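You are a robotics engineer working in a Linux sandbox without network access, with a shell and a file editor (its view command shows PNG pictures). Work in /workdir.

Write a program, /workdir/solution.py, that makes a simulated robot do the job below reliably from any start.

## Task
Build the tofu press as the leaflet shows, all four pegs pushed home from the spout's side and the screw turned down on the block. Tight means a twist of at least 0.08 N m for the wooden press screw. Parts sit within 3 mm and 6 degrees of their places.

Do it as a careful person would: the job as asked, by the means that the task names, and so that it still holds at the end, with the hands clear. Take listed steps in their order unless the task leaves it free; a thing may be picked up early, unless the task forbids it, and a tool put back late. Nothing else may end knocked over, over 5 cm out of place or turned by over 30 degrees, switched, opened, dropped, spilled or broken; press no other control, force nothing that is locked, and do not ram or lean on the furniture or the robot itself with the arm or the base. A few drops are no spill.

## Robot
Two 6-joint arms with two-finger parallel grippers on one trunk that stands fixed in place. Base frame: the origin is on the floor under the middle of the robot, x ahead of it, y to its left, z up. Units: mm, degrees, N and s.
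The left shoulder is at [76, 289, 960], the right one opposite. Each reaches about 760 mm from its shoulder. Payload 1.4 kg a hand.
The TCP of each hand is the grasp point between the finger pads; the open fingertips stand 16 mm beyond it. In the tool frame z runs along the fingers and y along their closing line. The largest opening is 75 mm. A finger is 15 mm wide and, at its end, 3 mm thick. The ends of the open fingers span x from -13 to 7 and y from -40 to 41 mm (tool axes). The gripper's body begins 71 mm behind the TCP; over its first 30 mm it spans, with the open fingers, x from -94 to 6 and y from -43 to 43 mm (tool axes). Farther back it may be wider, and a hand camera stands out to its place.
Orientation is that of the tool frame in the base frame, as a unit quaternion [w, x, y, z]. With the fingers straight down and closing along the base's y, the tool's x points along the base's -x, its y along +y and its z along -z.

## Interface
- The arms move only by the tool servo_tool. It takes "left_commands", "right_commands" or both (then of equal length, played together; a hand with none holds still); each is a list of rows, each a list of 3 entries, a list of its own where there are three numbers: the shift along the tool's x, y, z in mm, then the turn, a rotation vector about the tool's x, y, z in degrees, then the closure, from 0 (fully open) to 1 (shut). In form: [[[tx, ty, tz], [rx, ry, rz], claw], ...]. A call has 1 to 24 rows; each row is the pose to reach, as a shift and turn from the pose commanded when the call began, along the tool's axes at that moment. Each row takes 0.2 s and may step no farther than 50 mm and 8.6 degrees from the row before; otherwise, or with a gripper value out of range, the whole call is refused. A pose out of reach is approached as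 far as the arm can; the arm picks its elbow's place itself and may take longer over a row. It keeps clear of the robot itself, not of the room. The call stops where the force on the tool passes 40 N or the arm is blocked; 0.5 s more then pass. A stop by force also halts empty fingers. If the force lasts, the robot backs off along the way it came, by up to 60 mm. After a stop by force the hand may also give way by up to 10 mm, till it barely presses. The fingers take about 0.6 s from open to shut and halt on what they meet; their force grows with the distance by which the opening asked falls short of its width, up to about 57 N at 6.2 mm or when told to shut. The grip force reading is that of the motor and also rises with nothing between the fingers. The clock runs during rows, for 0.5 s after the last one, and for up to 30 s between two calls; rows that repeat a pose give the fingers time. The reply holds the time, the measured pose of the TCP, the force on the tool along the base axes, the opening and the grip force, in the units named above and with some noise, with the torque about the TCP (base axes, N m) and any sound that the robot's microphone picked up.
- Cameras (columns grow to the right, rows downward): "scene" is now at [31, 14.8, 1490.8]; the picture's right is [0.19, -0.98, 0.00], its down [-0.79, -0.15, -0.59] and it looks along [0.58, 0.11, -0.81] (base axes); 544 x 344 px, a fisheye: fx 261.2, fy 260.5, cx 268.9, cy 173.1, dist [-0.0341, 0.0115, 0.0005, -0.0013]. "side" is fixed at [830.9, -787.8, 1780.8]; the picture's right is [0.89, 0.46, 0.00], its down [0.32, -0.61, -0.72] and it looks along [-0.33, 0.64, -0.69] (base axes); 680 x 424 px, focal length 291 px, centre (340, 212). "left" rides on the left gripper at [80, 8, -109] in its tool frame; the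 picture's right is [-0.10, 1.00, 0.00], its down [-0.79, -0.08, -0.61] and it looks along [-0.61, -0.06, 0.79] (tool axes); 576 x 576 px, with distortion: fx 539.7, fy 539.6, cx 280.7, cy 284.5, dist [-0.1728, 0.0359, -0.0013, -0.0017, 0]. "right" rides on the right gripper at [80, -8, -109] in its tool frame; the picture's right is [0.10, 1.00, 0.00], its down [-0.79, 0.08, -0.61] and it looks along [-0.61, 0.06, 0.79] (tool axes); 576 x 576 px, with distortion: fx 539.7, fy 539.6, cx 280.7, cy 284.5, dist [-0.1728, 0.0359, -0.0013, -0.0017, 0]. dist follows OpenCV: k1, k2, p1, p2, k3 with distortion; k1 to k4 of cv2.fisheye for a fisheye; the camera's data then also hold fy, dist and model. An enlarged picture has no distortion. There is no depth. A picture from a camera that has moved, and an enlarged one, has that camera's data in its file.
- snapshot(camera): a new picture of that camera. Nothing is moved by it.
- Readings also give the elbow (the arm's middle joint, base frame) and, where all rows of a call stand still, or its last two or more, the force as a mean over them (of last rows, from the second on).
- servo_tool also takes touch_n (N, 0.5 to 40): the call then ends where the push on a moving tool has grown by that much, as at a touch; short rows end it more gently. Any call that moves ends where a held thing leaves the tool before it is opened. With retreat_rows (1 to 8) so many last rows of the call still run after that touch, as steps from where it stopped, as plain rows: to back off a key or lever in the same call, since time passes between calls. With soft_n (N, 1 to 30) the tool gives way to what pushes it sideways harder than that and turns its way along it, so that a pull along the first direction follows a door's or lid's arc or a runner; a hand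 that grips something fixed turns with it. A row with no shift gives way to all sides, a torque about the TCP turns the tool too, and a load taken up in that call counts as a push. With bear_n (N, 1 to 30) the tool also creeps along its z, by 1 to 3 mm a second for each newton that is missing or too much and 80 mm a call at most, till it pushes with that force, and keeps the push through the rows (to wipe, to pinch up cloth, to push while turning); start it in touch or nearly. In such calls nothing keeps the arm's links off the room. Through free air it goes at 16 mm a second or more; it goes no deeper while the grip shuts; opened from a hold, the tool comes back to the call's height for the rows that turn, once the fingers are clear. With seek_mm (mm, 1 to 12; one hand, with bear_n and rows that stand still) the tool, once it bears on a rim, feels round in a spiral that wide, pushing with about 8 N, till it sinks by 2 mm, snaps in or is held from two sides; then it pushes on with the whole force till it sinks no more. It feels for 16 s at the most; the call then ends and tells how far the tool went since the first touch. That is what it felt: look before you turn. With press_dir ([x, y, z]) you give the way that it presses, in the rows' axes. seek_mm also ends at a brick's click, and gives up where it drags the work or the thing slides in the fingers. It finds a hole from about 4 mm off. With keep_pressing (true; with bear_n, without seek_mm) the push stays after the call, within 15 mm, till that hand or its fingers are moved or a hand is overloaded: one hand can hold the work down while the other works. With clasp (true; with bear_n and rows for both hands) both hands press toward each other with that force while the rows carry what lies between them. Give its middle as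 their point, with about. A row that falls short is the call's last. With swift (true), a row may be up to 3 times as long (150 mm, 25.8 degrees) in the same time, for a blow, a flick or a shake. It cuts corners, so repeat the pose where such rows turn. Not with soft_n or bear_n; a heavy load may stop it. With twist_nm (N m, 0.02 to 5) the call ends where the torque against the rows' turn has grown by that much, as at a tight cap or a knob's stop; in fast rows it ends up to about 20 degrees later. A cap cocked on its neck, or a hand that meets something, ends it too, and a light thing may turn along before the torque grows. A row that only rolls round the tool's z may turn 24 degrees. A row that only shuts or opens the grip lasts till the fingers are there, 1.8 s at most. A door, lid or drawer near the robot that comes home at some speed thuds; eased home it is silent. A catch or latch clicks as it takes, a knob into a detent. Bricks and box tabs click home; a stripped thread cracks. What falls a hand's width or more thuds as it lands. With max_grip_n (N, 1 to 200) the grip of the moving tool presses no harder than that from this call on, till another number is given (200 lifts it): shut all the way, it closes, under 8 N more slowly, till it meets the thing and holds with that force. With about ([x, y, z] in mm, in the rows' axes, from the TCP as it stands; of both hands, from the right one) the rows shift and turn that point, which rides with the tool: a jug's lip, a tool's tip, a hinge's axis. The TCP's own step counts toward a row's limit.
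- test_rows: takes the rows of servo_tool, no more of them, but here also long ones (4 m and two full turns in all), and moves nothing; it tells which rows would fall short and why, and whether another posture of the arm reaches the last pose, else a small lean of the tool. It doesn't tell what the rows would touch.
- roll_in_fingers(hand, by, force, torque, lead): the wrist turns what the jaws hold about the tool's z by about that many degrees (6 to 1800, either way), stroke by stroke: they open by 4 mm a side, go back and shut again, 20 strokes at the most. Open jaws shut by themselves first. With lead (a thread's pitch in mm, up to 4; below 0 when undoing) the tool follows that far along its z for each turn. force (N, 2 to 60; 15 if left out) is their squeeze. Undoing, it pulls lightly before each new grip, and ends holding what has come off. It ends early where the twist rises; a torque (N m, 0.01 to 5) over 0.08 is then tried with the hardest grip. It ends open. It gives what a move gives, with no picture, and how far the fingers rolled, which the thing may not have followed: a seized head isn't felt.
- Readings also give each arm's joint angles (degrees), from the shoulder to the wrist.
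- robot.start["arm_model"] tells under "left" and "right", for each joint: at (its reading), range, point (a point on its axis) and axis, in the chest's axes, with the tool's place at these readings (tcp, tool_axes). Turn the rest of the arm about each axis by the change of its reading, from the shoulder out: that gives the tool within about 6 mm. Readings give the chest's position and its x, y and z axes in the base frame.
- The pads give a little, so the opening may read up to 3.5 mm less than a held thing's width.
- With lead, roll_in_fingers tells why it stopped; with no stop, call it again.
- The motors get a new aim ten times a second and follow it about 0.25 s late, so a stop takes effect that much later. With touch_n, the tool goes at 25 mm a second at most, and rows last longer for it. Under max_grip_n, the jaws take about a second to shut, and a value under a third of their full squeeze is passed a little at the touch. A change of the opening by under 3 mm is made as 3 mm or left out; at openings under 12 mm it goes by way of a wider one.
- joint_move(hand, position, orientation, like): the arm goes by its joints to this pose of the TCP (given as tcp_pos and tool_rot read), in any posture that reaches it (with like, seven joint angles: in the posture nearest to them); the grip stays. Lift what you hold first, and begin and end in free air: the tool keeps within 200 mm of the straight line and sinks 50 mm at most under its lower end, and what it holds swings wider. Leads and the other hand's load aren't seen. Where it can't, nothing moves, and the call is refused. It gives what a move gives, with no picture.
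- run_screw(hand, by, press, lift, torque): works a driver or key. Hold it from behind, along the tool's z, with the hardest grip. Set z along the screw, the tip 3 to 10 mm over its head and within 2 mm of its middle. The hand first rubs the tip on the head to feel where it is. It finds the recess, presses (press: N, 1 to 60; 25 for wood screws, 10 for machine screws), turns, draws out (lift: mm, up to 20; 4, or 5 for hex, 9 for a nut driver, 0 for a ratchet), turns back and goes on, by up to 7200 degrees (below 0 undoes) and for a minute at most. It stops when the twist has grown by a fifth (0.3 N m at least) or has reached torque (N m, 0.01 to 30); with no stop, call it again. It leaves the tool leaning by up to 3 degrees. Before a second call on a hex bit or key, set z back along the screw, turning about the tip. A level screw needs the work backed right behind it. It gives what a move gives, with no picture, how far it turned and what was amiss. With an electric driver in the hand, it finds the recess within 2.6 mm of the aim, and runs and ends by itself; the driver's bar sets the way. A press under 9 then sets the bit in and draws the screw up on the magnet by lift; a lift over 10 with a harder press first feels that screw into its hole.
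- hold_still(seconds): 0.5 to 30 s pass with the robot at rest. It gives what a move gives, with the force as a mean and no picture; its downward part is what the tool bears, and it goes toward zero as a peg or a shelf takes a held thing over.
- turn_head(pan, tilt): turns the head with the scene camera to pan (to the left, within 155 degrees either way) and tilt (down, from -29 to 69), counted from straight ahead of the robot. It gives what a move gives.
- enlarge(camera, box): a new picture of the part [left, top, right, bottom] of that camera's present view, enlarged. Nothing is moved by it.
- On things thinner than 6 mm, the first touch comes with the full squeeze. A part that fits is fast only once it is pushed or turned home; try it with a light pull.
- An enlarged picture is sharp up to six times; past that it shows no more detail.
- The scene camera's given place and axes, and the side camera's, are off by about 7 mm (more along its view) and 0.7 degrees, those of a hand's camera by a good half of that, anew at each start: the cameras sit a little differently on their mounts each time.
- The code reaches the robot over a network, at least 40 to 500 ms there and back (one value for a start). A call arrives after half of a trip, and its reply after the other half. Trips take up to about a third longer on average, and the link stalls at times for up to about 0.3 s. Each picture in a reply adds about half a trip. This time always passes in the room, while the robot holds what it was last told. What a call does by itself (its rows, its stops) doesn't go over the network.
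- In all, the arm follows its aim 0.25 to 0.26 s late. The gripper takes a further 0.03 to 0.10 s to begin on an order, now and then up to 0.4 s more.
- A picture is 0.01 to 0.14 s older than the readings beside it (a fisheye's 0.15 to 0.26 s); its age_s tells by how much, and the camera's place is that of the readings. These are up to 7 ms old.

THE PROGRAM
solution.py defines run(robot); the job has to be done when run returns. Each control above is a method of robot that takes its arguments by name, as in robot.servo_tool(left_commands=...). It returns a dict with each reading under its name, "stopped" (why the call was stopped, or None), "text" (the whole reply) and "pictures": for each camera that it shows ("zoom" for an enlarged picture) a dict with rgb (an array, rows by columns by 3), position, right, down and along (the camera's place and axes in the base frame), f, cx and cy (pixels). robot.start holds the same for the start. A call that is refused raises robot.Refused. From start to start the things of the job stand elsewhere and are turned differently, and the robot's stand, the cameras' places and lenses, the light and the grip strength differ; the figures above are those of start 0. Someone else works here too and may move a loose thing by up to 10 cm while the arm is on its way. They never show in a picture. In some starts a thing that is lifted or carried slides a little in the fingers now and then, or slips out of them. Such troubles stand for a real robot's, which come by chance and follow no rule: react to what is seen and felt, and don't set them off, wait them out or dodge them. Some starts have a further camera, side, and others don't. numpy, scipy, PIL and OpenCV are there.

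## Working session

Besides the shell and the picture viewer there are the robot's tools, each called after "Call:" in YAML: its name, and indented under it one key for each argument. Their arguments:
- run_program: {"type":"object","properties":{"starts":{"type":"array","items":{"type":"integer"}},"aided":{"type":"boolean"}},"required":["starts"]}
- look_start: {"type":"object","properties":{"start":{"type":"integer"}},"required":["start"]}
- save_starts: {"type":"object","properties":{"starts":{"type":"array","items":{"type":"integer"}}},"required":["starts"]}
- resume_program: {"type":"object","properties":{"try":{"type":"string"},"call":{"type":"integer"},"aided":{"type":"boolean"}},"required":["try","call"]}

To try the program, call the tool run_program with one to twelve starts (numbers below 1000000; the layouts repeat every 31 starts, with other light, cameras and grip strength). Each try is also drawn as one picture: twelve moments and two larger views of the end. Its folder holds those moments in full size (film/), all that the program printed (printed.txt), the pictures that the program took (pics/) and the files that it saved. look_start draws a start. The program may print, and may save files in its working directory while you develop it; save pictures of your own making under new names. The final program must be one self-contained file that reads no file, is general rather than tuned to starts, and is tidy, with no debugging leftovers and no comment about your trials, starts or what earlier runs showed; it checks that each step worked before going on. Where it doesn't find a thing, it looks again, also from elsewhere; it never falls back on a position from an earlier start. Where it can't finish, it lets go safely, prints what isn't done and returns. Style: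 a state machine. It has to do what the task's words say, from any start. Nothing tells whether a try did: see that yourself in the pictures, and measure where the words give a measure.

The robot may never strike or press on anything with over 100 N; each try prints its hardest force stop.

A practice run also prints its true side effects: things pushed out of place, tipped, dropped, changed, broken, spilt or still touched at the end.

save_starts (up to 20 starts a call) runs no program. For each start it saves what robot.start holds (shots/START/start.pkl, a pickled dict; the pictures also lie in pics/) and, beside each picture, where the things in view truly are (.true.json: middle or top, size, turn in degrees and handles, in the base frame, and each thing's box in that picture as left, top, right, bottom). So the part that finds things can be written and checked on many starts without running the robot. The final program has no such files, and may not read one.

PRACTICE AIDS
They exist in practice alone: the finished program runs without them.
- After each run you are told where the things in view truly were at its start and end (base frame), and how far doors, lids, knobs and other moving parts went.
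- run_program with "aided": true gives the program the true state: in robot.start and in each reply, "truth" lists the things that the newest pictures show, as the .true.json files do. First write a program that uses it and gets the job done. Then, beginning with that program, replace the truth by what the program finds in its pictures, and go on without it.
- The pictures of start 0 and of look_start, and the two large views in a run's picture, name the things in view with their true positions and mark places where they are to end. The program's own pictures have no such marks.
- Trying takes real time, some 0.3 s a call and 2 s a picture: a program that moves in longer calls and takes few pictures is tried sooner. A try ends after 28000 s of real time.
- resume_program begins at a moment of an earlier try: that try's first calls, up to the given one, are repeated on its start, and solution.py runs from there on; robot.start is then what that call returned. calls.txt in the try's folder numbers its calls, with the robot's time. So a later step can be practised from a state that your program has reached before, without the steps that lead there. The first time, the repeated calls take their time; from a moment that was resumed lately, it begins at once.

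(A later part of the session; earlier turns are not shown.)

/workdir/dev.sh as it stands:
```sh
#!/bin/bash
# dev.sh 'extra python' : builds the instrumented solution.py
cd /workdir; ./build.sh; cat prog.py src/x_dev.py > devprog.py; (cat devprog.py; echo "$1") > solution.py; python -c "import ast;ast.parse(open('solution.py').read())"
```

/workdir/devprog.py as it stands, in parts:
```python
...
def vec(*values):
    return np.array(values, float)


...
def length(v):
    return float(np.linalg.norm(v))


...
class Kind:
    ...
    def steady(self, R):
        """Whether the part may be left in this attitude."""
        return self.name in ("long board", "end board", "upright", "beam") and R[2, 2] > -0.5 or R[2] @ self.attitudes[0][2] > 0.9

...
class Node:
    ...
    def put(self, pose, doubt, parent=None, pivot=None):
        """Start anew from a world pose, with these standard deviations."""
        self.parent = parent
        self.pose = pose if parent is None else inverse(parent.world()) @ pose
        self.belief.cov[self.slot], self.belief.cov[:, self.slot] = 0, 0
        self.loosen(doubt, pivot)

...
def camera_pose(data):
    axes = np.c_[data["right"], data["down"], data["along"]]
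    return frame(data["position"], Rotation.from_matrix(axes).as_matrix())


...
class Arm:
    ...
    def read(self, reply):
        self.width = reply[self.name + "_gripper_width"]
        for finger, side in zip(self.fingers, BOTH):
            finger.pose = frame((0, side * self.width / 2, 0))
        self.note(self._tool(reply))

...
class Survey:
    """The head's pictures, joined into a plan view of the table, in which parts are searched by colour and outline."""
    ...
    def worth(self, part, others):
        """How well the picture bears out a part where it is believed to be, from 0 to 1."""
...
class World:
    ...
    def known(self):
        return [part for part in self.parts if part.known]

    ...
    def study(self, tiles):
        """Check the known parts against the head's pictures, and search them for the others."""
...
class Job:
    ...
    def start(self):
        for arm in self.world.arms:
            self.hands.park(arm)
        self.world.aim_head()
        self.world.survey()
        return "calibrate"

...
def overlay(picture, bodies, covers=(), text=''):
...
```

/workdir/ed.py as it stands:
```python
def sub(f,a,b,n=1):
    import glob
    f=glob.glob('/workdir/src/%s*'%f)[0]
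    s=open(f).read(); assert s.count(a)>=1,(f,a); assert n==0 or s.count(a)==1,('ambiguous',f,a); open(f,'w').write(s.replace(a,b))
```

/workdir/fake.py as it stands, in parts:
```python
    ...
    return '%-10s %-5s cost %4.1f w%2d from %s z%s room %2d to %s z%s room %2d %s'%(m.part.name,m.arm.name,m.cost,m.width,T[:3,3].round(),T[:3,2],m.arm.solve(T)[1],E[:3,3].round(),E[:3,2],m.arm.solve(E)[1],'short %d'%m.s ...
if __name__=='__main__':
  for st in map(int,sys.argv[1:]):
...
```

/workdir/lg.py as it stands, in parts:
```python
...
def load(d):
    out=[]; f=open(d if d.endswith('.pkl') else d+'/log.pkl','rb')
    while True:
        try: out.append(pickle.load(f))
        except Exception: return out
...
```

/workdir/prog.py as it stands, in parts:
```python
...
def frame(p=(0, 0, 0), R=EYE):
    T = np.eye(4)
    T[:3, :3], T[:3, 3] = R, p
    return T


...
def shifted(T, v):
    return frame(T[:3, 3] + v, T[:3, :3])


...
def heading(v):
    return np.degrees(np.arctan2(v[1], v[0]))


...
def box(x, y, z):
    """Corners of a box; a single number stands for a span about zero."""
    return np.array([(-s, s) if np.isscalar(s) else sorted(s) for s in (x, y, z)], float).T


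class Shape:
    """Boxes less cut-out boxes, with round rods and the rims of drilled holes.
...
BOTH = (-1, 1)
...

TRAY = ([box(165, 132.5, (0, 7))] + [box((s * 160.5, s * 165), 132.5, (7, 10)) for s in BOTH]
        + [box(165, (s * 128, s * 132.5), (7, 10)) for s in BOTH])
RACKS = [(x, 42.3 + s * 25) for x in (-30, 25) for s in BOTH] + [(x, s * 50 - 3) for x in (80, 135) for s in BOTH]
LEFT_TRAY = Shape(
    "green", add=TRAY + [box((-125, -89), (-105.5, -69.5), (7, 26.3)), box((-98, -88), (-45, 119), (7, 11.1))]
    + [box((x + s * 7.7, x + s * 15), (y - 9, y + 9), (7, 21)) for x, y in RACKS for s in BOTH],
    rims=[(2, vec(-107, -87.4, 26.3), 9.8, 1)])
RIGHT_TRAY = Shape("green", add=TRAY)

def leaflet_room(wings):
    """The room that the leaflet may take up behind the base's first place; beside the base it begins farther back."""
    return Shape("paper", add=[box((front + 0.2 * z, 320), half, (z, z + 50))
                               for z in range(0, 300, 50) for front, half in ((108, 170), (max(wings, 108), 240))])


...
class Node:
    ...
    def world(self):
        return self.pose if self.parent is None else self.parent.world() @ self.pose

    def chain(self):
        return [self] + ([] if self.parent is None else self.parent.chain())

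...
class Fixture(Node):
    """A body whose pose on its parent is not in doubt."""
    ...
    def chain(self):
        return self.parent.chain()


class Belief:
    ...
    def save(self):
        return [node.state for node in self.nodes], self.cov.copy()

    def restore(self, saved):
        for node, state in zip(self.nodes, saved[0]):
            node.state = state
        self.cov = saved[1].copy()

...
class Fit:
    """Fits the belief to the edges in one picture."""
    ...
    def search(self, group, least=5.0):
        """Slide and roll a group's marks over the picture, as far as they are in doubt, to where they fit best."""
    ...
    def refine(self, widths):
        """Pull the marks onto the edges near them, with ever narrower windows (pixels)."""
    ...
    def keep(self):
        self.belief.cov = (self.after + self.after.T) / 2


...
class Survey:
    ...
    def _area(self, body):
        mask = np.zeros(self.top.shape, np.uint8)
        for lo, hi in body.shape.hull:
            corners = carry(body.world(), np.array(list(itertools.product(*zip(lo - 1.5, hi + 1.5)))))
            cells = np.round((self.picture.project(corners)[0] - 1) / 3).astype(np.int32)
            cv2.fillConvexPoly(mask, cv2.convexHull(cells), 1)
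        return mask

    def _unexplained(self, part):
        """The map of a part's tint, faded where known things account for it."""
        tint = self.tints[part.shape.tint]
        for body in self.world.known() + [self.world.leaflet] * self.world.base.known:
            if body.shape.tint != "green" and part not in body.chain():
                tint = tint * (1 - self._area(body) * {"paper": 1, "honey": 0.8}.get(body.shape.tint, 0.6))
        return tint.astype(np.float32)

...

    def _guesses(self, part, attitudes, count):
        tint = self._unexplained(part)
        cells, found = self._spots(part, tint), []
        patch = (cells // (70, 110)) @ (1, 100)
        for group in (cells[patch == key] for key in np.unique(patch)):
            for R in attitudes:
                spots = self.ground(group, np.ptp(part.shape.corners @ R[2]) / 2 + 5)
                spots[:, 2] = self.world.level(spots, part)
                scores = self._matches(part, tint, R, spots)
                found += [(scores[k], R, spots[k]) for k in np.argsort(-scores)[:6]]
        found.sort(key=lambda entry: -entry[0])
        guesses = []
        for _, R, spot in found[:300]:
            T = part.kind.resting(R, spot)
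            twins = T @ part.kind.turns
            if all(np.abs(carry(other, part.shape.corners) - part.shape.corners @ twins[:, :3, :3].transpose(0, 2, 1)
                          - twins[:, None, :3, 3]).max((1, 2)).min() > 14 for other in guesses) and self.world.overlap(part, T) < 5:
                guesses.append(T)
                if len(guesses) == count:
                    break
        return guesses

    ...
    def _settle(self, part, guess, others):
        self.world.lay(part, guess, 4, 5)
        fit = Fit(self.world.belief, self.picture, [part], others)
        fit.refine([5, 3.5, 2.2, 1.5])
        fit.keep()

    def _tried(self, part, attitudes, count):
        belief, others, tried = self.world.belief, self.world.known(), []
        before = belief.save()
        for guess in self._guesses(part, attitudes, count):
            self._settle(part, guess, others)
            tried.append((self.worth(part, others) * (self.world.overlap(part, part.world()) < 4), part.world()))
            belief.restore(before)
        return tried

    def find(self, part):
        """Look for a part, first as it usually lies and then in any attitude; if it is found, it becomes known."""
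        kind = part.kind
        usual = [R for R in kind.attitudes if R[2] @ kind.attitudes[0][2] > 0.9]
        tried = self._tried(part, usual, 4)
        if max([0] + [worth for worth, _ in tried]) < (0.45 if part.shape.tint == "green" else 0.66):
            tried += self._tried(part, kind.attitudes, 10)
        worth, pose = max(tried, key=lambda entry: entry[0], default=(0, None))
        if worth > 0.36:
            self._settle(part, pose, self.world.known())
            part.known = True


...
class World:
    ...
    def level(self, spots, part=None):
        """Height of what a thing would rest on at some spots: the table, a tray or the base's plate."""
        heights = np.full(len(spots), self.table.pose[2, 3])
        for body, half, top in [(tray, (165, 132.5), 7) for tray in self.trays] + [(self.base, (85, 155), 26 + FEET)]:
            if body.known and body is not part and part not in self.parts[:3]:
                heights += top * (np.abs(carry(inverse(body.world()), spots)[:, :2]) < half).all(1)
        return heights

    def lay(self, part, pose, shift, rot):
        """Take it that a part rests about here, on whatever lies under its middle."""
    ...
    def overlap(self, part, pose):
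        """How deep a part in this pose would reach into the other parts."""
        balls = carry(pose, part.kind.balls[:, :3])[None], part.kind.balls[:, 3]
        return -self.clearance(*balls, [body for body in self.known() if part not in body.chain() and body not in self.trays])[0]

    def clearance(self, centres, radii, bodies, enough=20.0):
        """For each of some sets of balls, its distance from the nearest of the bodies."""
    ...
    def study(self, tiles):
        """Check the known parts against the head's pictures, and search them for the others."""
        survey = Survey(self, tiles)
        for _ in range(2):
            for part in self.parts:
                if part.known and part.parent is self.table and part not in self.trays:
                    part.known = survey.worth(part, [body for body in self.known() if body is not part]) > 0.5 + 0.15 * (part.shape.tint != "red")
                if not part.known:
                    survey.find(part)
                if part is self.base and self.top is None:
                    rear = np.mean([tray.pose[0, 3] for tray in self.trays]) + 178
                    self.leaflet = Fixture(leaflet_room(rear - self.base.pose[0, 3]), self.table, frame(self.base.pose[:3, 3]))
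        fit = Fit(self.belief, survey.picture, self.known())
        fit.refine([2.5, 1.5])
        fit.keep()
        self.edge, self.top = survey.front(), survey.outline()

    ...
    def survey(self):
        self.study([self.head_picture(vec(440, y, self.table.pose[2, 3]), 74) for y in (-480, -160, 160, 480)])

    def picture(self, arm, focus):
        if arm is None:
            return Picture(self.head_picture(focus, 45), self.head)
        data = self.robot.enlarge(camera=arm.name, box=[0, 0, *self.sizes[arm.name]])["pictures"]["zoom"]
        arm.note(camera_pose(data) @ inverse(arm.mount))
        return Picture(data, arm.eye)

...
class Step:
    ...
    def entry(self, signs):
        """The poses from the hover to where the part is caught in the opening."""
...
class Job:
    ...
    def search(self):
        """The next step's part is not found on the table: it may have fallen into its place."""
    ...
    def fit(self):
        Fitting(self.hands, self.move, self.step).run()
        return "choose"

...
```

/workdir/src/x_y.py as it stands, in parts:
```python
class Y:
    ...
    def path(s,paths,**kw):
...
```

View /workdir/pics/m.png

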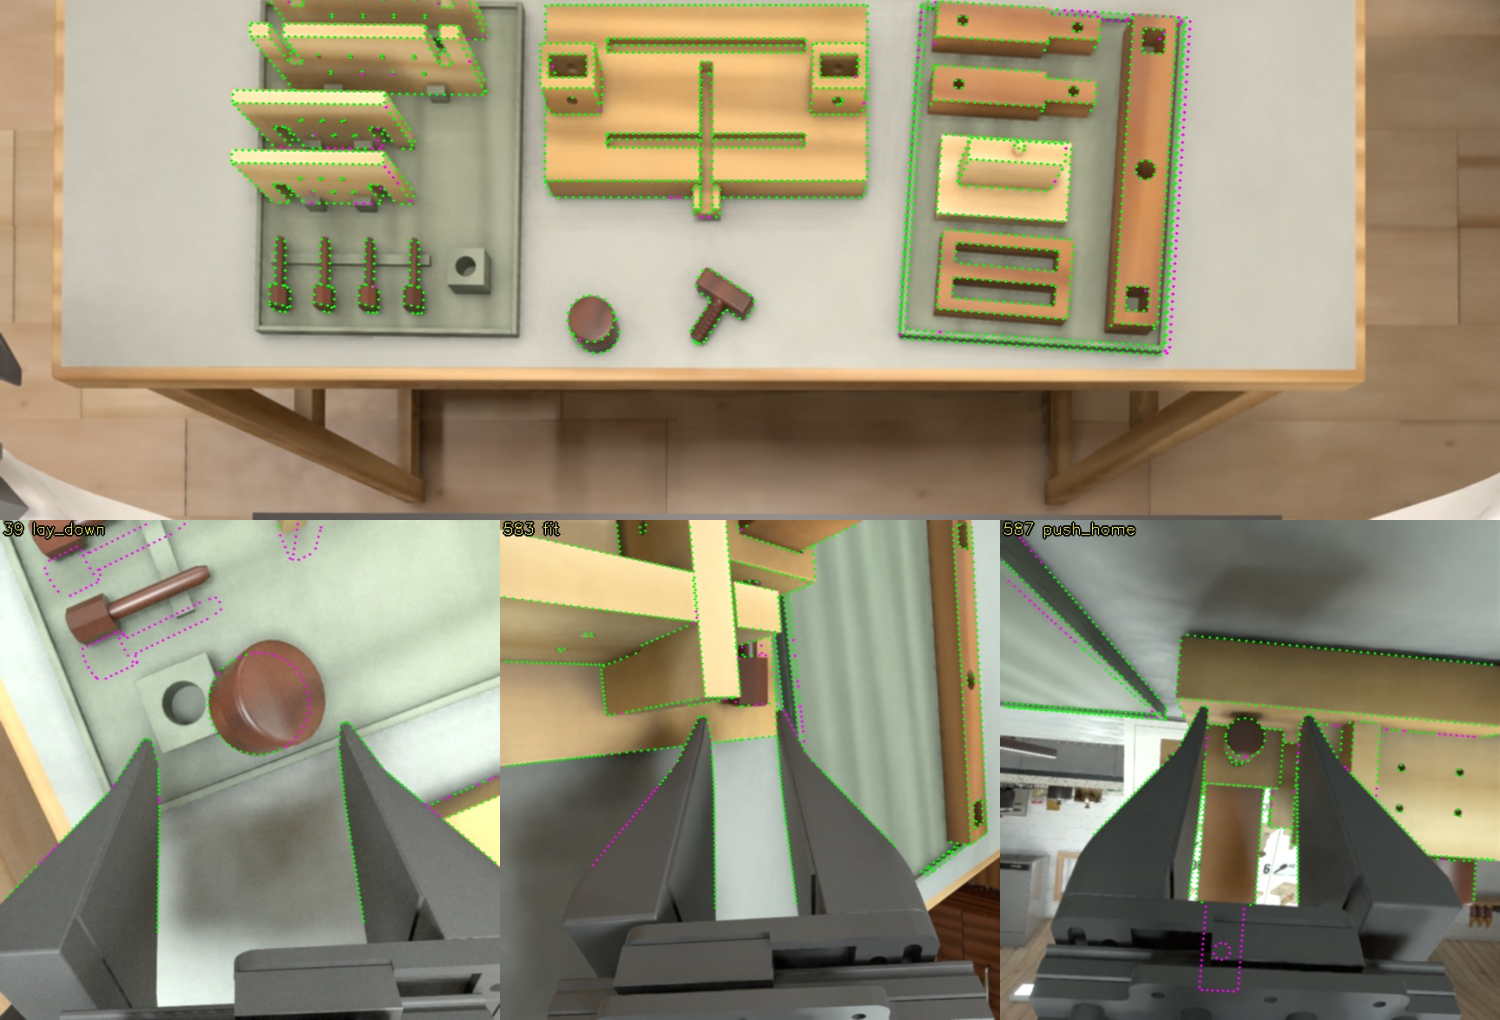

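```bash
cd /workdir; ls runs | tr '\n' ' '; cat lg.py | head -40; cat > sv0.py <<'E'
# collect first surveys
import glob,pickle,lg,os
out={}
for d in sorted(glob.glob('runs/0*')):
    if not os.path.exists(d+'/log.pkl'): continue
    L=[]
    try:
        with open(d+'/log.pkl','rb') as f:
            for _ in range(16): L.append(pickle.load(f))
    except Exception: pass
    names=[e[0] for e in L]
    if 'turn_head' not in names or 'snapshot' not in names: continue
    k=names.index('snapshot')
    if names[k+1:k+5]!=['enlarge']*4: continue
    s=d.split('start')[1]; out[s]=(d,L[:k+5])
print({s:v[0][5:8] for s,v in out.items()}); pickle.dump(out,open('sv.pkl','wb'))
E
python sv0.py
```

```text
002_start0 003_start0 004_start0 004_start4 005_start1 005_start10 005_start11 005_start13 005_start15 005_start16 005_start3 005_start4 005_start6 005_start7 005_start8 005_start9 006_start13 007_start1 007_start3 007_start4 007_start6 007_start8 007_start9 008_start1 008_start4 008_start6 008_start8 009_start1 009_start4 010_start1 010_start11 010_start13 010_start4 010_start6 010_start8 011_start1 011_start11 011_start13 012_start0 013_start1 013_start11 013_start13 014_start1 014_start11 014_start13 014_start8 015_start1 015_start13 015_start3 015_start8 016_start3 016_start32 016_start33 016_start35 016_start36 016_start37 016_start38 016_start39 016_start40 016_start41 016_start43 016_start45 import pickle,cv2,numpy as np
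def load(d):
    out=[]; f=open(d if d.endswith('.pkl') else d+'/log.pkl','rb')
    while True:
        try: out.append(pickle.load(f))
        except Exception: return out
def pic(c):
    c=dict(c); c['rgb']=cv2.imdecode(c['jpg'],1); return c
def shots(L,cam=None):
    """(camera, picture, last readings)"""
    last=None; out=[]
    for n,kw,r,dt in L:
        if 'left_tcp_pos' in r: last=r
        if n=='enlarge' and (cam is None or kw['camera']==cam): out.append((kw['camera'],pic(r['pictures']['zoom']),last))
    return out
def sheet(ims,cols,name,scale=1):
    ims=[cv2.resize(i,None,fx=scale,fy=scale,interpolation=cv2.INTER_AREA if scale<1 else cv2.INTER_CUBIC) for i in ims]
    H=max(i.shape[0] for i in ims); W=max(i.shape[1] for i in ims); M=np.zeros(((len(ims)+cols-1)//cols*H,cols*W,3),np.uint8)
    for k,i in enumerate(ims): M[k//cols*H:k//cols*H+i.shape[0],k%cols*W:k%cols*W+i.shape[1]]=i
    cv2.imwrite('/workdir/pics/'+name+'.png',M[:,:,::-1])
{'1': '015', '10': '005', '11': '014', '13': '015', '15': '005', '16': '005', '3': '016', '4': '005', '6': '005', '7': '005', '8': '015', '9': '005', '32': '016', '33': '016', '35': '016', '36': '016', '37': '016', '38': '016', '39': '016', '40': '016', '41': '016', '43': '016', '45': '016'}
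```

```bash
cd /workdir; cat > sv1.py <<'E'
# evaluate the first survey over the logged starts
import pickle,sys,lg,time,devprog
from devprog import *
from multiprocessing import Pool
D=pickle.load(open('sv.pkl','rb'))
class R:
    class Refused(Exception): pass
    def __init__(s,L): s.L=L; s.start=dict(L[0][2]); s.start['pictures']={k:lg.pic(c) for k,c in s.start['pictures'].items()}
def make(s):
    d,L=D[s]; w=World(R(L))
    for e in L:
        if 'left_tcp_pos' in e[2]:
            for a in w.arms: a.read(e[2])
    w.head.put(camera_pose(L[-5][2]['pictures']['scene']),[7,7,9,.7,.7,.7])
    return w,[lg.pic(e[2]['pictures']['zoom']) for e in L[-4:]],L[0][2].get('truth')
NAMES={'base':'base','beam':'beam','grate':'grate','upright':'upright','lid':'lid','long board':'long','end board':'end','screw':'screw','block':'block','peg':'peg'}
def one(s):
    w,tiles,truth=make(s); t=time.process_time(); w.study(tiles); t=time.process_time()-t
    sv=Survey(w,tiles); out=[]
    b=[x for x in truth if 'base' in x['name']][0]; off=np.array(b['centre'])-w.base.middle
    for p in w.parts:
        if not p.known: out.append('MISSING '+p.name); continue
        wo=sv.worth(p,[q for q in w.known() if q is not p])
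        if 'tray' in p.name: out.append('%s %.2f'%(p.name[0],wo)); continue
        c=[np.array(x['centre'])-off-p.middle for x in truth if NAMES[p.name] in x['name']]
        e=min(c,key=length) if c else vec(99,0,0)
        if length(e[:2])>11 or wo<.6: out.append('%s %.2f %s'%(p.name,wo,np.round(e)))
    cv2.imwrite('pics/sv%s.jpg'%s,overlay(sv.picture,w.known())[:,:,::-1])
    return '%s %.0fs '%(s,t)+'; '.join(out)
if __name__=='__main__':
    with Pool(2) as P:
        for o in P.imap(one,sys.argv[1:] or list(D)): print(o,flush=True)
E
export OMP_NUM_THREADS=1; python sv1.py
```

```text
1 13s l 0.71; r 0.56
10 13s l 0.65; r 0.54; block 0.55 [-1. -3.  2.]
11 13s l 0.71; r 0.55; screw 0.55 [-2. -2.  2.]; block 0.54 [-1. -1.  2.]
13 18s l 0.72; r 0.58; screw 0.57 [-3. -5.  1.]; block 0.58 [-0. -0.  2.]
15 14s l 0.71; r 0.55
16 13s l 0.73; r 0.56; screw 0.52 [ 2. -3.  2.]; block 0.55 [0. 1. 2.]
3 10s l 0.76; r 0.54
4 9s l 0.71; r 0.55
6 13s l 0.70; r 0.46
7 10s l 0.70; r 0.56; beam 0.89 [12. -2.  2.]; end board 0.82 [-12.  -5.   2.]; end board 0.77 [-12.  -4.   2.]; peg 0.72 [-10.  -7.   1.]; peg 0.71 [-11.  -7.   1.]; peg 0.73 [-12.  -8.   1.]
8 11s l 0.71; r 0.64; block 0.58 [ 0. -3.  2.]
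9 11s l 0.70; r 0.57; screw 0.62 [  2.  23. -21.]
32 11s l 0.76; r 0.57
33 9s l 0.71; r 0.57; block 0.56 [-0. -2.  2.]
35 9s l 0.76; r 0.57; block 0.59 [-2. -3.  2.]
36 13s l 0.73; r 0.52; screw 0.59 [ 2. -1.  2.]
37 12s l 0.70; r 0.48; screw 0.71 [-12.  -4.   2.]
38 14s l 0.74; r 0.55; block 0.56 [-2. -4.  2.]; peg 0.71 [-9. -6.  1.]
39 14s MISSING left tray; r 0.38
40 10s l 0.74; r 0.58
41 10s l 0.74; r 0.54; block 0.58 [ 2. -0.  2.]
43 13s l 0.74; r 0.56; block 0.53 [-1. -2.  2.]
45 10s l 0.74; r 0.55; block 0.58 [-1. -3.  2.]
```

```bash
cd /workdir; export OMP_NUM_THREADS=1; cat > k3.py <<'E'
from sv1 import *
def tray(hx,hy): return Shape("green",add=[box(hx,hy,(0,7))]+[box((s*(hx-4.5),s*hx),hy,(7,10)) for s in BOTH]+[box(hx,(s*(hy-4.5),s*hy),(7,10)) for s in BOTH])
for s in ('3','8','32','40','36'):
    w,tiles,truth=make(s); w.study(tiles); sv=Survey(w,tiles); p=w.trays[1]; T=p.world(); out=[]; others=[q for q in w.known() if q is not p]
    for hx,hy in ((165,132.5),(165,131),(165,130),(165,129),(165,128),(165,127),(164,128),(166,128)):
        best=0
        for dy in (-1,1):
            st=w.belief.save(); p.shape=tray(hx,hy); sv._settle(p,T@frame((0,dy*(132.5-hy),0)),others); best=max(best,sv.worth(p,others)); w.belief.restore(st)
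        out.append('%.2f'%best)
    print(s,*out)
ims=[]
for s in ('39','37','3'):
    w,tiles,truth=make(s); sv=Survey(w,tiles); ims.append(np.uint8(255*sv.tints['green'])[20:170])
    small=cv2.resize(sv.picture.rgb,None,fx=1/3,fy=1/3,interpolation=cv2.INTER_AREA)+4; hue=np.log(small[...,:2]/small[...,1:])
    print(s,[np.round(hue[y,x],3).tolist() for y,x in ((100,160),(90,165),(135,300),(120,60),(130,440))])
a=cv2.cvtColor(np.vstack(ims),cv2.COLOR_GRAY2BGR); b=cv2.imread('pics/sv9.jpg')[100:100+450,200:1000]
cv2.imwrite('pics/m.png',np.hstack([a,b]))
print([t for t in D['9'][1][0][2]['truth'] if 'screw' in t['name']])
E
python k3.py
```

```text
3 0.58 0.55 0.66 0.59 0.58 0.60 0.60 0.53
8 0.65 0.71 0.65 0.63 0.64 0.65 0.63 0.60
32 0.59 0.61 0.75 0.72 0.67 0.80 0.70 0.64
40 0.58 0.65 0.75 0.72 0.70 0.81 0.71 0.64
36 0.54 0.67 0.68 0.67 0.77 0.76 0.81 0.74
39 [[-0.012000000104308128, 0.2160000056028366], [-0.009999999776482582, 0.19699999690055847], [0.004999999888241291, 0.13500000536441803], [0.01600000075995922, 0.08500000089406967], [0.027000000700354576, 0.08500000089406967]]
37 [[0.13500000536441803, 0.44600000977516174], [0.07400000095367432, 0.25999999046325684], [0.04100000113248825, 0.19200000166893005], [0.12300000339746475, 0.23199999332427979], [0.34299999475479126, 0.5929999947547913]]
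3 [[-0.10899999737739563, 0.17000000178813934], [-0.10700000077486038, 0.1979999989271164], [-0.01899999938905239, 0.0820000022649765], [-0.06700000166893005, 0.05299999937415123], [-0.06499999761581421, 0.07199999690055847]]
[{'name': 'wooden press screw', 'centre': [394.0, 68.0, 749.0], 'size': [58.0, 18.0, 64.0], 'yaw': -1.0, 'tilt': 90, 'foot_top_z': [740.0, 758.0]}]
```

View /workdir/pics/m.png

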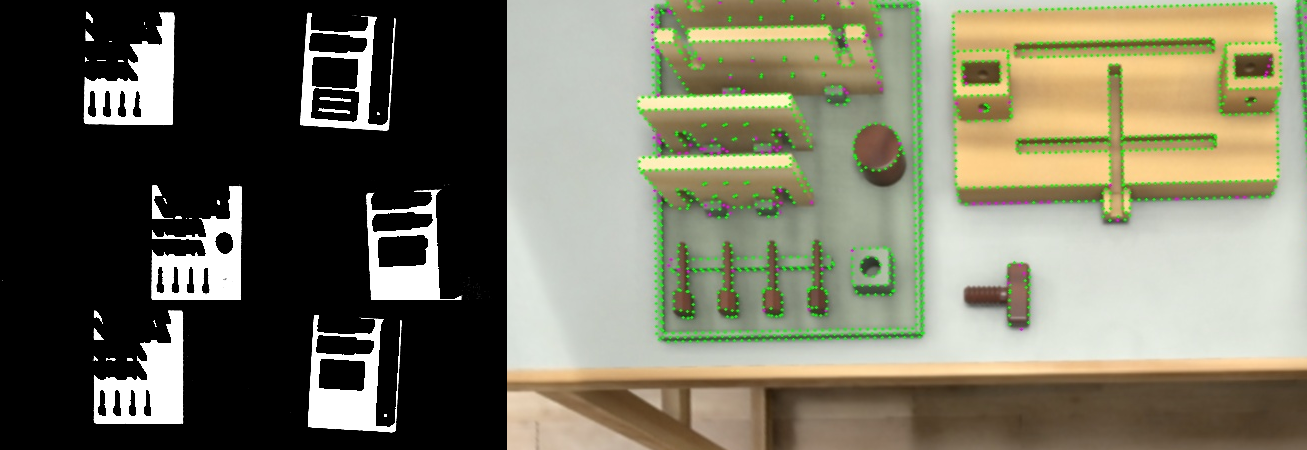

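```bash
cd /workdir; export OMP_NUM_THREADS=1; python - <<'E'
from ed import sub
sub('20','''TRAY = ([box(165, 132.5, (0, 7))] + [box((s * 160.5, s * 165), 132.5, (7, 10)) for s in BOTH]
        + [box(165, (s * 128, s * 132.5), (7, 10)) for s in BOTH])
''','''
def tray(half):
    return ([box(165, half, (0, 7))] + [box((s * 160.5, s * 165), half, (7, 10)) for s in BOTH]
            + [box(165, (s * (half - 4.5), s * half), (7, 10)) for s in BOTH])


''')
sub('20','add=TRAY + [box((-125','add=tray(132.5) + [box((-125')
sub('20','add=TRAY)','add=tray(127.5))')
sub('55','''[(tray, (165, 132.5), 7) for tray in self.trays]''','''[(tray, tray.shape.hi[:2], 7) for tray in self.trays]''')
sub('50','''        fit.refine([5, 3.5, 2.2, 1.5])''','''        fit.search([part], 2.0)
        fit.refine([5, 3.5, 2.2, 1.5])''')
E
./dev.sh ''; cat > k3.py <<'E'
from sv1 import *
old=Survey._tried
def t(s,part,att,count):
    out=old(s,part,att,count)
    if 'tray' in part.name or part.name=='screw': print(part.name,[('%.2f'%e[0],np.round(e[-1][:3,3]).tolist(),round(heading(e[-1][:3,0]))) for e in out][:6])
    return out
Survey._tried=t
for s in sys.argv[1:]:
    w,tiles,truth=make(s); w.study(tiles); print([(p.name,np.round(p.middle)) for p in w.parts[:3]])
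E
python k3.py 39 9
```

```text
left tray [('0.29', [519.0, 373.0, 737.0], -2), ('0.29', [519.0, 368.0, 737.0], -2), ('0.27', [479.0, 374.0, 731.0], 0), ('0.12', [450.0, 373.0, 738.0], 0)]
left tray [('0.29', [519.0, 373.0, 737.0], -2), ('0.29', [519.0, 368.0, 737.0], -2), ('0.27', [479.0, 374.0, 731.0], 0), ('0.12', [450.0, 373.0, 738.0], 0), ('0.29', [524.0, 378.0, 738.0], -2), ('0.26', [479.0, 369.0, 732.0], 0)]
right tray [('0.30', [511.0, -278.0, 763.0], -5), ('0.29', [473.0, -280.0, 762.0], -6), ('0.29', [511.0, -283.0, 764.0], -5), ('0.25', [547.0, -282.0, 767.0], -5)]
right tray [('0.30', [511.0, -278.0, 763.0], -5), ('0.29', [473.0, -280.0, 762.0], -6), ('0.29', [511.0, -283.0, 764.0], -5), ('0.25', [547.0, -282.0, 767.0], -5), ('0.30', [511.0, -283.0, 764.0], -5), ('0.13', [583.0, -284.0, 767.0], -5)]
screw [('0.79', [354.0, 64.0, 753.0], -38), ('0.69', [355.0, 65.0, 753.0], 137), ('0.41', [446.0, 7.0, 753.0], -96), ('0.24', [392.0, 8.0, 753.0], 55)]
left tray [('0.00', [527.0, 371.0, 744.0], -1), ('0.00', [472.0, 369.0, 744.0], 1), ('0.00', [527.0, 370.0, 744.0], -1), ('0.00', [527.0, 371.0, 744.0], -1)]
left tray [('0.00', [527.0, 371.0, 744.0], -1), ('0.00', [472.0, 369.0, 744.0], 1), ('0.00', [527.0, 370.0, 744.0], -1), ('0.00', [527.0, 371.0, 744.0], -1), ('0.00', [454.0, 370.0, 743.0], 0), ('0.14', [475.0, 369.0, 743.0], 0)]
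right tray [('0.38', [516.0, -279.0, 746.0], -4), ('0.18', [470.0, -277.0, 745.0], -3), ('0.37', [516.0, -278.0, 747.0], -4), ('0.38', [516.0, -280.0, 745.0], -4)]
right tray [('0.38', [516.0, -279.0, 746.0], -4), ('0.18', [470.0, -277.0, 745.0], -3), ('0.37', [516.0, -278.0, 747.0], -4), ('0.38', [516.0, -280.0, 745.0], -4), ('0.00', [470.0, -277.0, 745.0], -3), ('0.37', [517.0, -280.0, 745.0], -4)]
[('left tray', array([ -0.,   0., 759.])), ('right tray', array([ 516., -279.,  751.])), ('base', array([573.,  52., 778.]))]
left tray [('0.48', [513.0, 280.0, 731.0], 0), ('0.48', [513.0, 285.0, 732.0], 0), ('0.48', [513.0, 275.0, 731.0], 0), ('0.44', [514.0, 249.0, 727.0], -1)]
right tray [('0.43', [518.0, -360.0, 738.0], 3), ('0.25', [465.0, -365.0, 737.0], 4), ('0.42', [517.0, -363.0, 737.0], 3), ('0.43', [518.0, -357.0, 738.0], 4)]
right tray [('0.43', [518.0, -360.0, 738.0], 3), ('0.25', [465.0, -365.0, 737.0], 4), ('0.42', [517.0, -363.0, 737.0], 3), ('0.43', [518.0, -357.0, 738.0], 4), ('0.27', [466.0, -363.0, 736.0], 4), ('0.23', [407.0, -371.0, 736.0], 4)]
screw [('0.66', [385.0, 113.0, 747.0], 108), ('0.39', [383.0, 5.0, 747.0], 119), ('0.24', [418.0, 51.0, 747.0], -120), ('0.55', [386.0, 113.0, 747.0], 117)]
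[('left tray', array([513., 290., 750.])), ('right tray', array([ 518., -356.,  742.])), ('base', array([553., -36., 770.]))]
```

```bash
cd /workdir; export OMP_NUM_THREADS=1; python - <<'E'
from ed import sub
sub('55','''            for part in self.parts:
                if part.known and part.parent''','''            for part in [self.base] + self.trays + self.parts[3:]:
                if part.known and part.parent''')
sub('55','if part is self.base and self.top is None:','if part is self.trays[1] and self.top is None:')
sub('50','''    def _guesses(self, part, attitudes, count):
        tint = self._unexplained(part)
        cells''','''    def _guesses(self, part, tint, attitudes, count):
        cells''')
sub('50','''        belief, others, tried = self.world.belief, self.world.known(), []
        before = belief.save()
        for guess in self._guesses(part, attitudes, count):
            self._settle(part, guess, others)
            tried.append((self.worth(part, others) * (self.world.overlap(part, part.world()) < 4), part.world()))
            belief.restore(before)
        return tried
''','''        """Some likely poses, each with its worth and with how much of the part's tint it accounts for."""
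        belief, others, tried = self.world.belief, self.world.known(), []
        before, tint = belief.save(), self._unexplained(part)
        for guess in self._guesses(part, tint, attitudes, count):
            self._settle(part, guess, others)
            worth = self.worth(part, others) * (self.world.overlap(part, part.world()) < 4)
            tried.append((worth, (self._area(part) * tint).sum(), part.world()))
            belief.restore(before)
        return tried
''')
sub('50','''        if max([0] + [worth for worth, _ in tried]) < (0.45 if part.shape.tint == "green" else 0.66):
            tried += self._tried(part, kind.attitudes, 10)
        worth, pose = max(tried, key=lambda entry: entry[0], default=(0, None))
        if worth > 0.36:''','''        if max([0] + [entry[0] for entry in tried]) < 0.66 and len(usual) < len(kind.attitudes):
            tried += self._tried(part, kind.attitudes, 10)
        worth, _, pose = max(tried, key=lambda entry: entry[0] * entry[1] ** 0.4, default=(0, 0, None))
        if worth > (0.15 if part in self.world.trays else 0.36):''')
sub('55','''        return -self.clearance(*balls, [body for body in self.known() if part not in body.chain() and body not in self.trays])[0]''',
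'''        bodies = [body for body in self.known() if part not in body.chain() and body not in self.trays]
        return -self.clearance(*balls, bodies)[0] * (part not in self.trays)''')
E
./dev.sh ''; python sv1.py
```

```text
1 20s l 0.68; r 0.46; end board 0.75 [-14.  -6.   8.]; end board 0.71 [-15.  -6.   8.]; peg 0.69 [-12.  -8.   8.]; peg 0.70 [-11.  -7.   8.]; peg 0.70 [-13.  -9.   8.]; peg 0.64 [-10.  -6.   8.]
10 13s l 0.62; r 0.67; block 0.54 [-1. -1.  1.]
11 13s l 0.69; r 0.49; screw 0.52 [-3. -1.  1.]; block 0.57 [-1. -1.  1.]
13 18s l 0.73; r 0.52; screw 0.52 [-13.  -6.   1.]; block 0.60 [-3. -3.  1.]
15 13s l 0.69; r 0.60; block 0.58 [-0.  0.  1.]
16 14s l 0.63; r 0.68; screw 0.53 [-1. -1.  1.]; block 0.53 [-0.  0.  1.]
3 12s l 0.74; r 0.58; block 0.56 [-1. -0.  2.]
4 12s l 0.72; r 0.54
6 24s l 0.68; r 0.56; long board 0.70 [-11.  -2.   8.]; peg 0.73 [-9. -7.  8.]
7 12s l 0.28; r 0.62; block 0.59 [-2. -3.  1.]; peg 0.73 [-12.  -8.   8.]
8 13s l 0.71; r 0.60; block 0.55 [2. 3. 1.]
9 12s l 0.67; r 0.55
32 21s l 0.74; r 0.49
33 15s l 0.70; r 0.48; block 0.58 [0. 0. 1.]
35 12s l 0.75; r 0.58
36 23s l 0.70; r 0.48
37 20s l 0.69; r 0.40
38 17s l 0.31; r 0.55; block 0.49 [-2. -3.  1.]; peg 0.73 [-13.  -7.   8.]
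39 12s l 0.44; r 0.38; peg 0.74 [-10.  -6.   1.]
40 16s l 0.72; r 0.47; long board 0.69 [-11.  -4.   8.]; end board 0.76 [-10.  -6.   8.]; end board 0.74 [-11.  -6.   8.]; peg 0.72 [-9. -8.  8.]
41 20s l 0.72; r 0.51; block 0.54 [-1. -1.  1.]
43 14s l 0.65; r 0.58; block 0.53 [-1. -1.  1.]
45 13s l 0.66; r 0.67; block 0.57 [-1. -1.  1.]
```

```bash
cd /workdir; export OMP_NUM_THREADS=1; cat > k3.py <<'E'
from sv1 import *
old=Survey._tried
def t(s,part,att,count):
    out=old(s,part,att,count)
    if 'tray' in part.name or part.name=='base': print(part.name,[('%.2f'%e[0],int(e[1]),np.round(e[-1][:3,3]).tolist(),round(heading(e[-1][:3,0]))) for e in out][:6])
    return out
Survey._tried=t
for s in sys.argv[1:]:
    w,tiles,truth=make(s); w.study(tiles); print([(p.name,np.round(p.middle)) for p in w.parts[:3]])
E
python k3.py 1 7 39; python - <<'E'
import cv2,numpy as np
cv2.imwrite('pics/m.png',np.vstack([cv2.imread('pics/sv%s.jpg'%s)[70:470,100:1400] for s in (7,39,37)]))
E
```

```text
base [('0.86', 6971, [558.0, -32.0, 741.0], -1), ('0.86', 6971, [549.0, -32.0, 741.0], -1), ('0.86', 6971, [562.0, -37.0, 742.0], -1), ('0.86', 6971, [549.0, -32.0, 741.0], -1)]
left tray []
right tray [('0.38', 2109, [470.0, -363.0, 738.0], 1), ('0.39', 2109, [470.0, -360.0, 738.0], 1), ('0.19', 1926, [425.0, -365.0, 739.0], 1), ('0.19', 1926, [432.0, -365.0, 740.0], 1)]
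left tray [('0.69', 4764, [485.0, 295.0, 739.0], 1), ('0.69', 4764, [485.0, 295.0, 739.0], 1), ('0.31', 4485, [429.0, 293.0, 740.0], 2), ('0.69', 4764, [485.0, 295.0, 739.0], 1)]
[('left tray', array([484., 295., 751.])), ('right tray', array([ 465., -360.,  743.])), ('base', array([536., -29., 771.]))]
base [('0.86', 7201, [550.0, 13.0, 745.0], 1), ('0.86', 7201, [550.0, 13.0, 745.0], 1), ('0.86', 7201, [554.0, 18.0, 745.0], 1), ('0.86', 7201, [546.0, 14.0, 745.0], 1)]
left tray [('0.17', 1721, [489.0, 283.0, 742.0], -2), ('0.17', 1756, [489.0, 286.0, 742.0], -2), ('0.10', 1791, [475.0, 285.0, 742.0], -19), ('0.16', 1813, [493.0, 289.0, 741.0], -3)]
right tray []
right tray [('0.56', 3213, [481.0, -317.0, 743.0], -2), ('0.59', 3214, [481.0, -316.0, 744.0], -2), ('0.32', 3029, [430.0, -314.0, 744.0], -2), ('0.31', 3029, [430.0, -315.0, 744.0], -2)]
[('left tray', array([494., 283., 757.])), ('right tray', array([ 481., -316.,  749.])), ('base', array([537.,  14., 777.]))]
base [('0.87', 7036, [577.0, 54.0, 745.0], 0), ('0.87', 7036, [586.0, 49.0, 745.0], 0), ('0.87', 7036, [586.0, 54.0, 745.0], 0), ('0.87', 7036, [573.0, 49.0, 744.0], 0)]
left tray [('0.28', 3068, [527.0, 374.0, 740.0], -1), ('0.28', 3068, [527.0, 371.0, 740.0], -1), ('0.12', 2778, [477.0, 374.0, 742.0], 0), ('0.12', 2781, [477.0, 371.0, 742.0], 0)]
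right tray []
right tray [('0.38', 3178, [505.0, -278.0, 743.0], -5), ('0.37', 3194, [505.0, -276.0, 744.0], -5), ('0.19', 3013, [459.0, -275.0, 742.0], -4), ('0.19', 3010, [457.0, -273.0, 743.0], -4)]
[('left tray', array([529., 372., 757.])), ('right tray', array([ 505., -277.,  749.])), ('base', array([569.,  52., 776.]))]
```

View /workdir/pics/m.png

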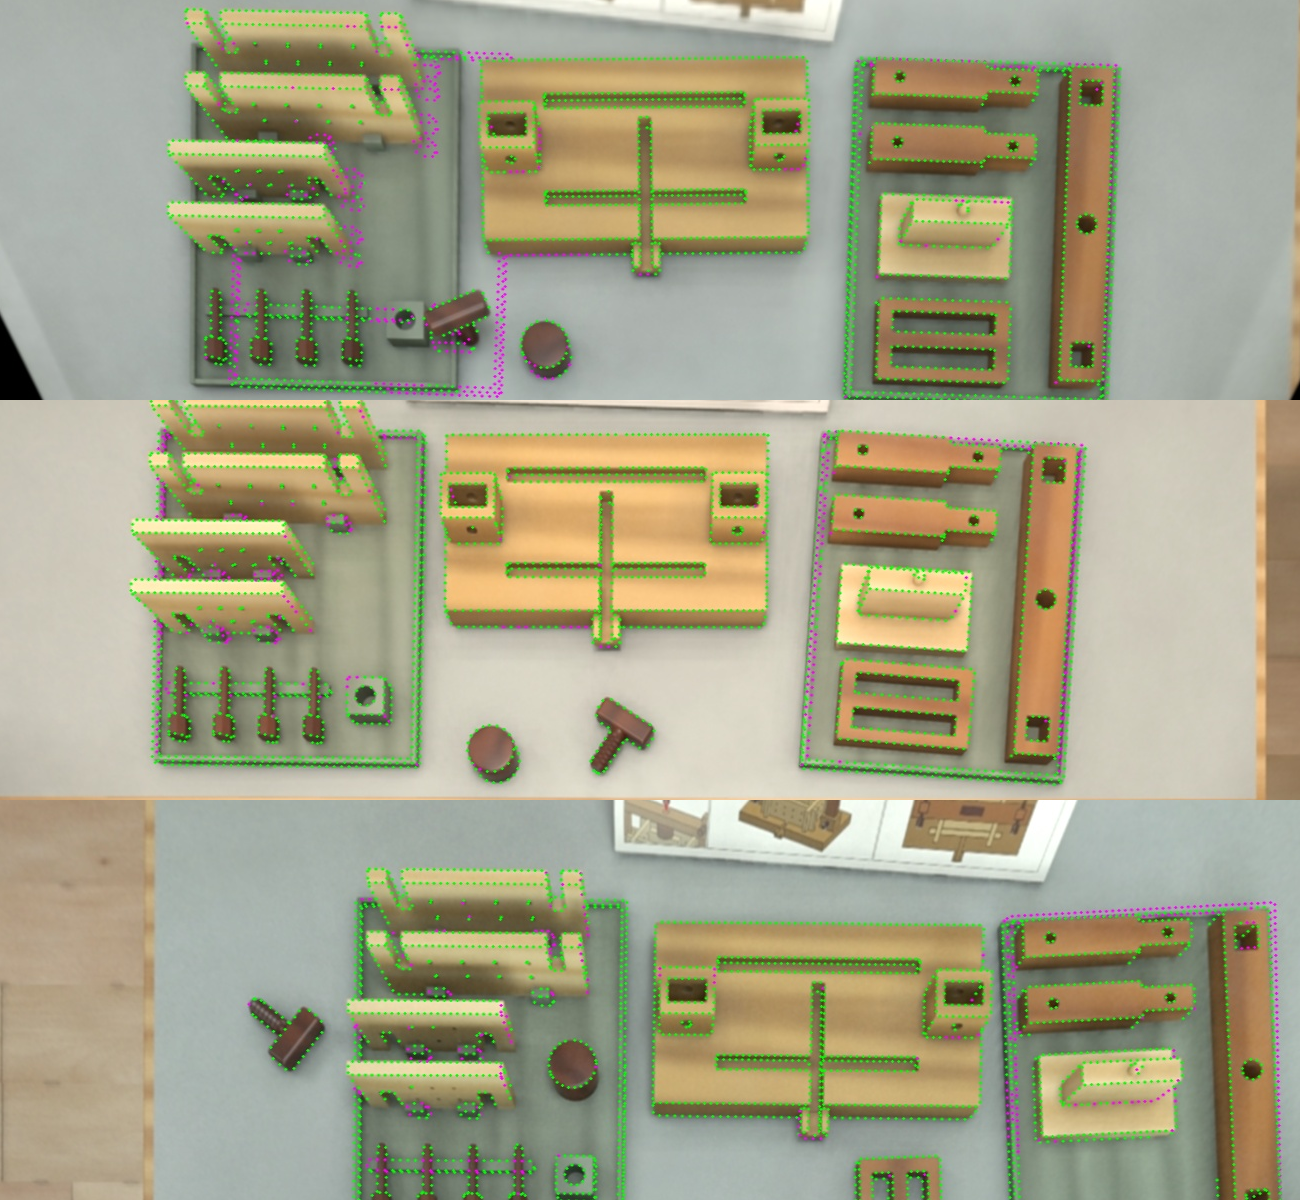

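```bash
cd /workdir; export OMP_NUM_THREADS=1; python - <<'E'
from ed import sub
sub('55','self.leaflet = Fixture(leaflet_room(0), self.table)','self.leaflet = Fixture(leaflet_room(0), self.table, frame((Survey.FAR, 0, 0)))')
sub('50','for body in self.world.known() + [self.world.leaflet] * self.world.base.known:','for body in self.world.known() + [self.world.leaflet]:')
sub('50','''    def _settle(self, part, guess, others):
        self.world.lay(part, guess, 4, 5)
        fit = Fit(self.world.belief, self.picture, [part], others)
        fit.search([part], 2.0)
        fit.refine([5, 3.5, 2.2, 1.5])
        fit.keep()
''','''    def _settle(self, part, guess, others, rough):
        self.world.lay(part, guess, 4, 5)
        fit = Fit(self.world.belief, self.picture, [part], others)
        if rough:
            fit.search([part], 2.0)
        fit.refine([5, 3.5] * rough + [2.2, 1.5, 1.5])
        fit.keep()

    def polish(self, tray):
        """A tray's rim has several edges side by side: try it a little to each side and keep the best fit."""
        belief, others, tried = self.world.belief, [body for body in self.world.known() if body is not tray], []
        before = belief.save()
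        for x, y in itertools.product((0, -3.5, 3.5, -7, 7), repeat=2):
            self._settle(tray, shifted(tray.world(), (x, y, 0)), others, False)
            tried.append((self.worth(tray, others), belief.save()))
            belief.restore(before)
        belief.restore(max(tried, key=lambda entry: entry[0])[1])
''')
sub('50','            self._settle(part, guess, others)\n','            self._settle(part, guess, others, True)\n')
sub('50','self._settle(part, pose, self.world.known())','self._settle(part, pose, self.world.known(), False)')
sub('55','''        fit = Fit(self.belief, survey.picture, self.known())
        fit.refine([2.5, 1.5])''','''        for tray in self.trays:
            survey.polish(tray)
        fit = Fit(self.belief, survey.picture, self.known())
        fit.refine([2.5, 1.5])''')
E
./dev.sh ''; python sv1.py
```

```text
1 13s l 0.64; r 0.69
10 10s l 0.63; r 0.68; block 0.54 [ 0. -1.  2.]
11 11s l 0.65; r 0.79; screw 0.51 [1. 4. 2.]; block 0.55 [-0.  2.  1.]
13 12s l 0.66; r 0.74; screw 0.60 [1. 1. 1.]; block 0.58 [-0.  1.  1.]
15 11s l 0.62; r 0.66; block 0.54 [0. 2. 1.]
16 10s l 0.63; r 0.68; screw 0.52 [3. 2. 2.]; block 0.55 [-0.  2.  1.]
3 10s l 0.68; r 0.71; block 0.59 [-1.  0.  1.]
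4 9s l 0.65; r 0.69
6 13s l 0.63; r 0.74
7 11s l 0.69; r 0.64; beam 0.78 [10. -5.  2.]; block 0.60 [-2. -4.  1.]; peg 0.76 [-10.  -5.   1.]; peg 0.69 [-11.  -6.   1.]
8 11s l 0.70; r 0.67; block 0.55 [1. 0. 2.]
9 14s l 0.64; r 0.82
32 19s l 0.69; r 0.80
33 17s l 0.65; r 0.79; block 0.54 [0. 0. 1.]
35 17s l 0.69; r 0.73; block 0.57 [-1. -1.  1.]
36 19s l 0.65; r 0.79
37 25s l 0.69; r 0.77
38 21s l 0.67; r 0.73; block 0.51 [-1. -2.  1.]
39 12s l 0.40; r 0.49
40 14s l 0.67; r 0.83
41 13s l 0.74; r 0.73; block 0.53 [2. 0. 2.]
43 12s l 0.72; r 0.71; block 0.54 [-0. -1.  2.]
45 15s l 0.66; r 0.70; block 0.56 [-0.  1.  1.]
```

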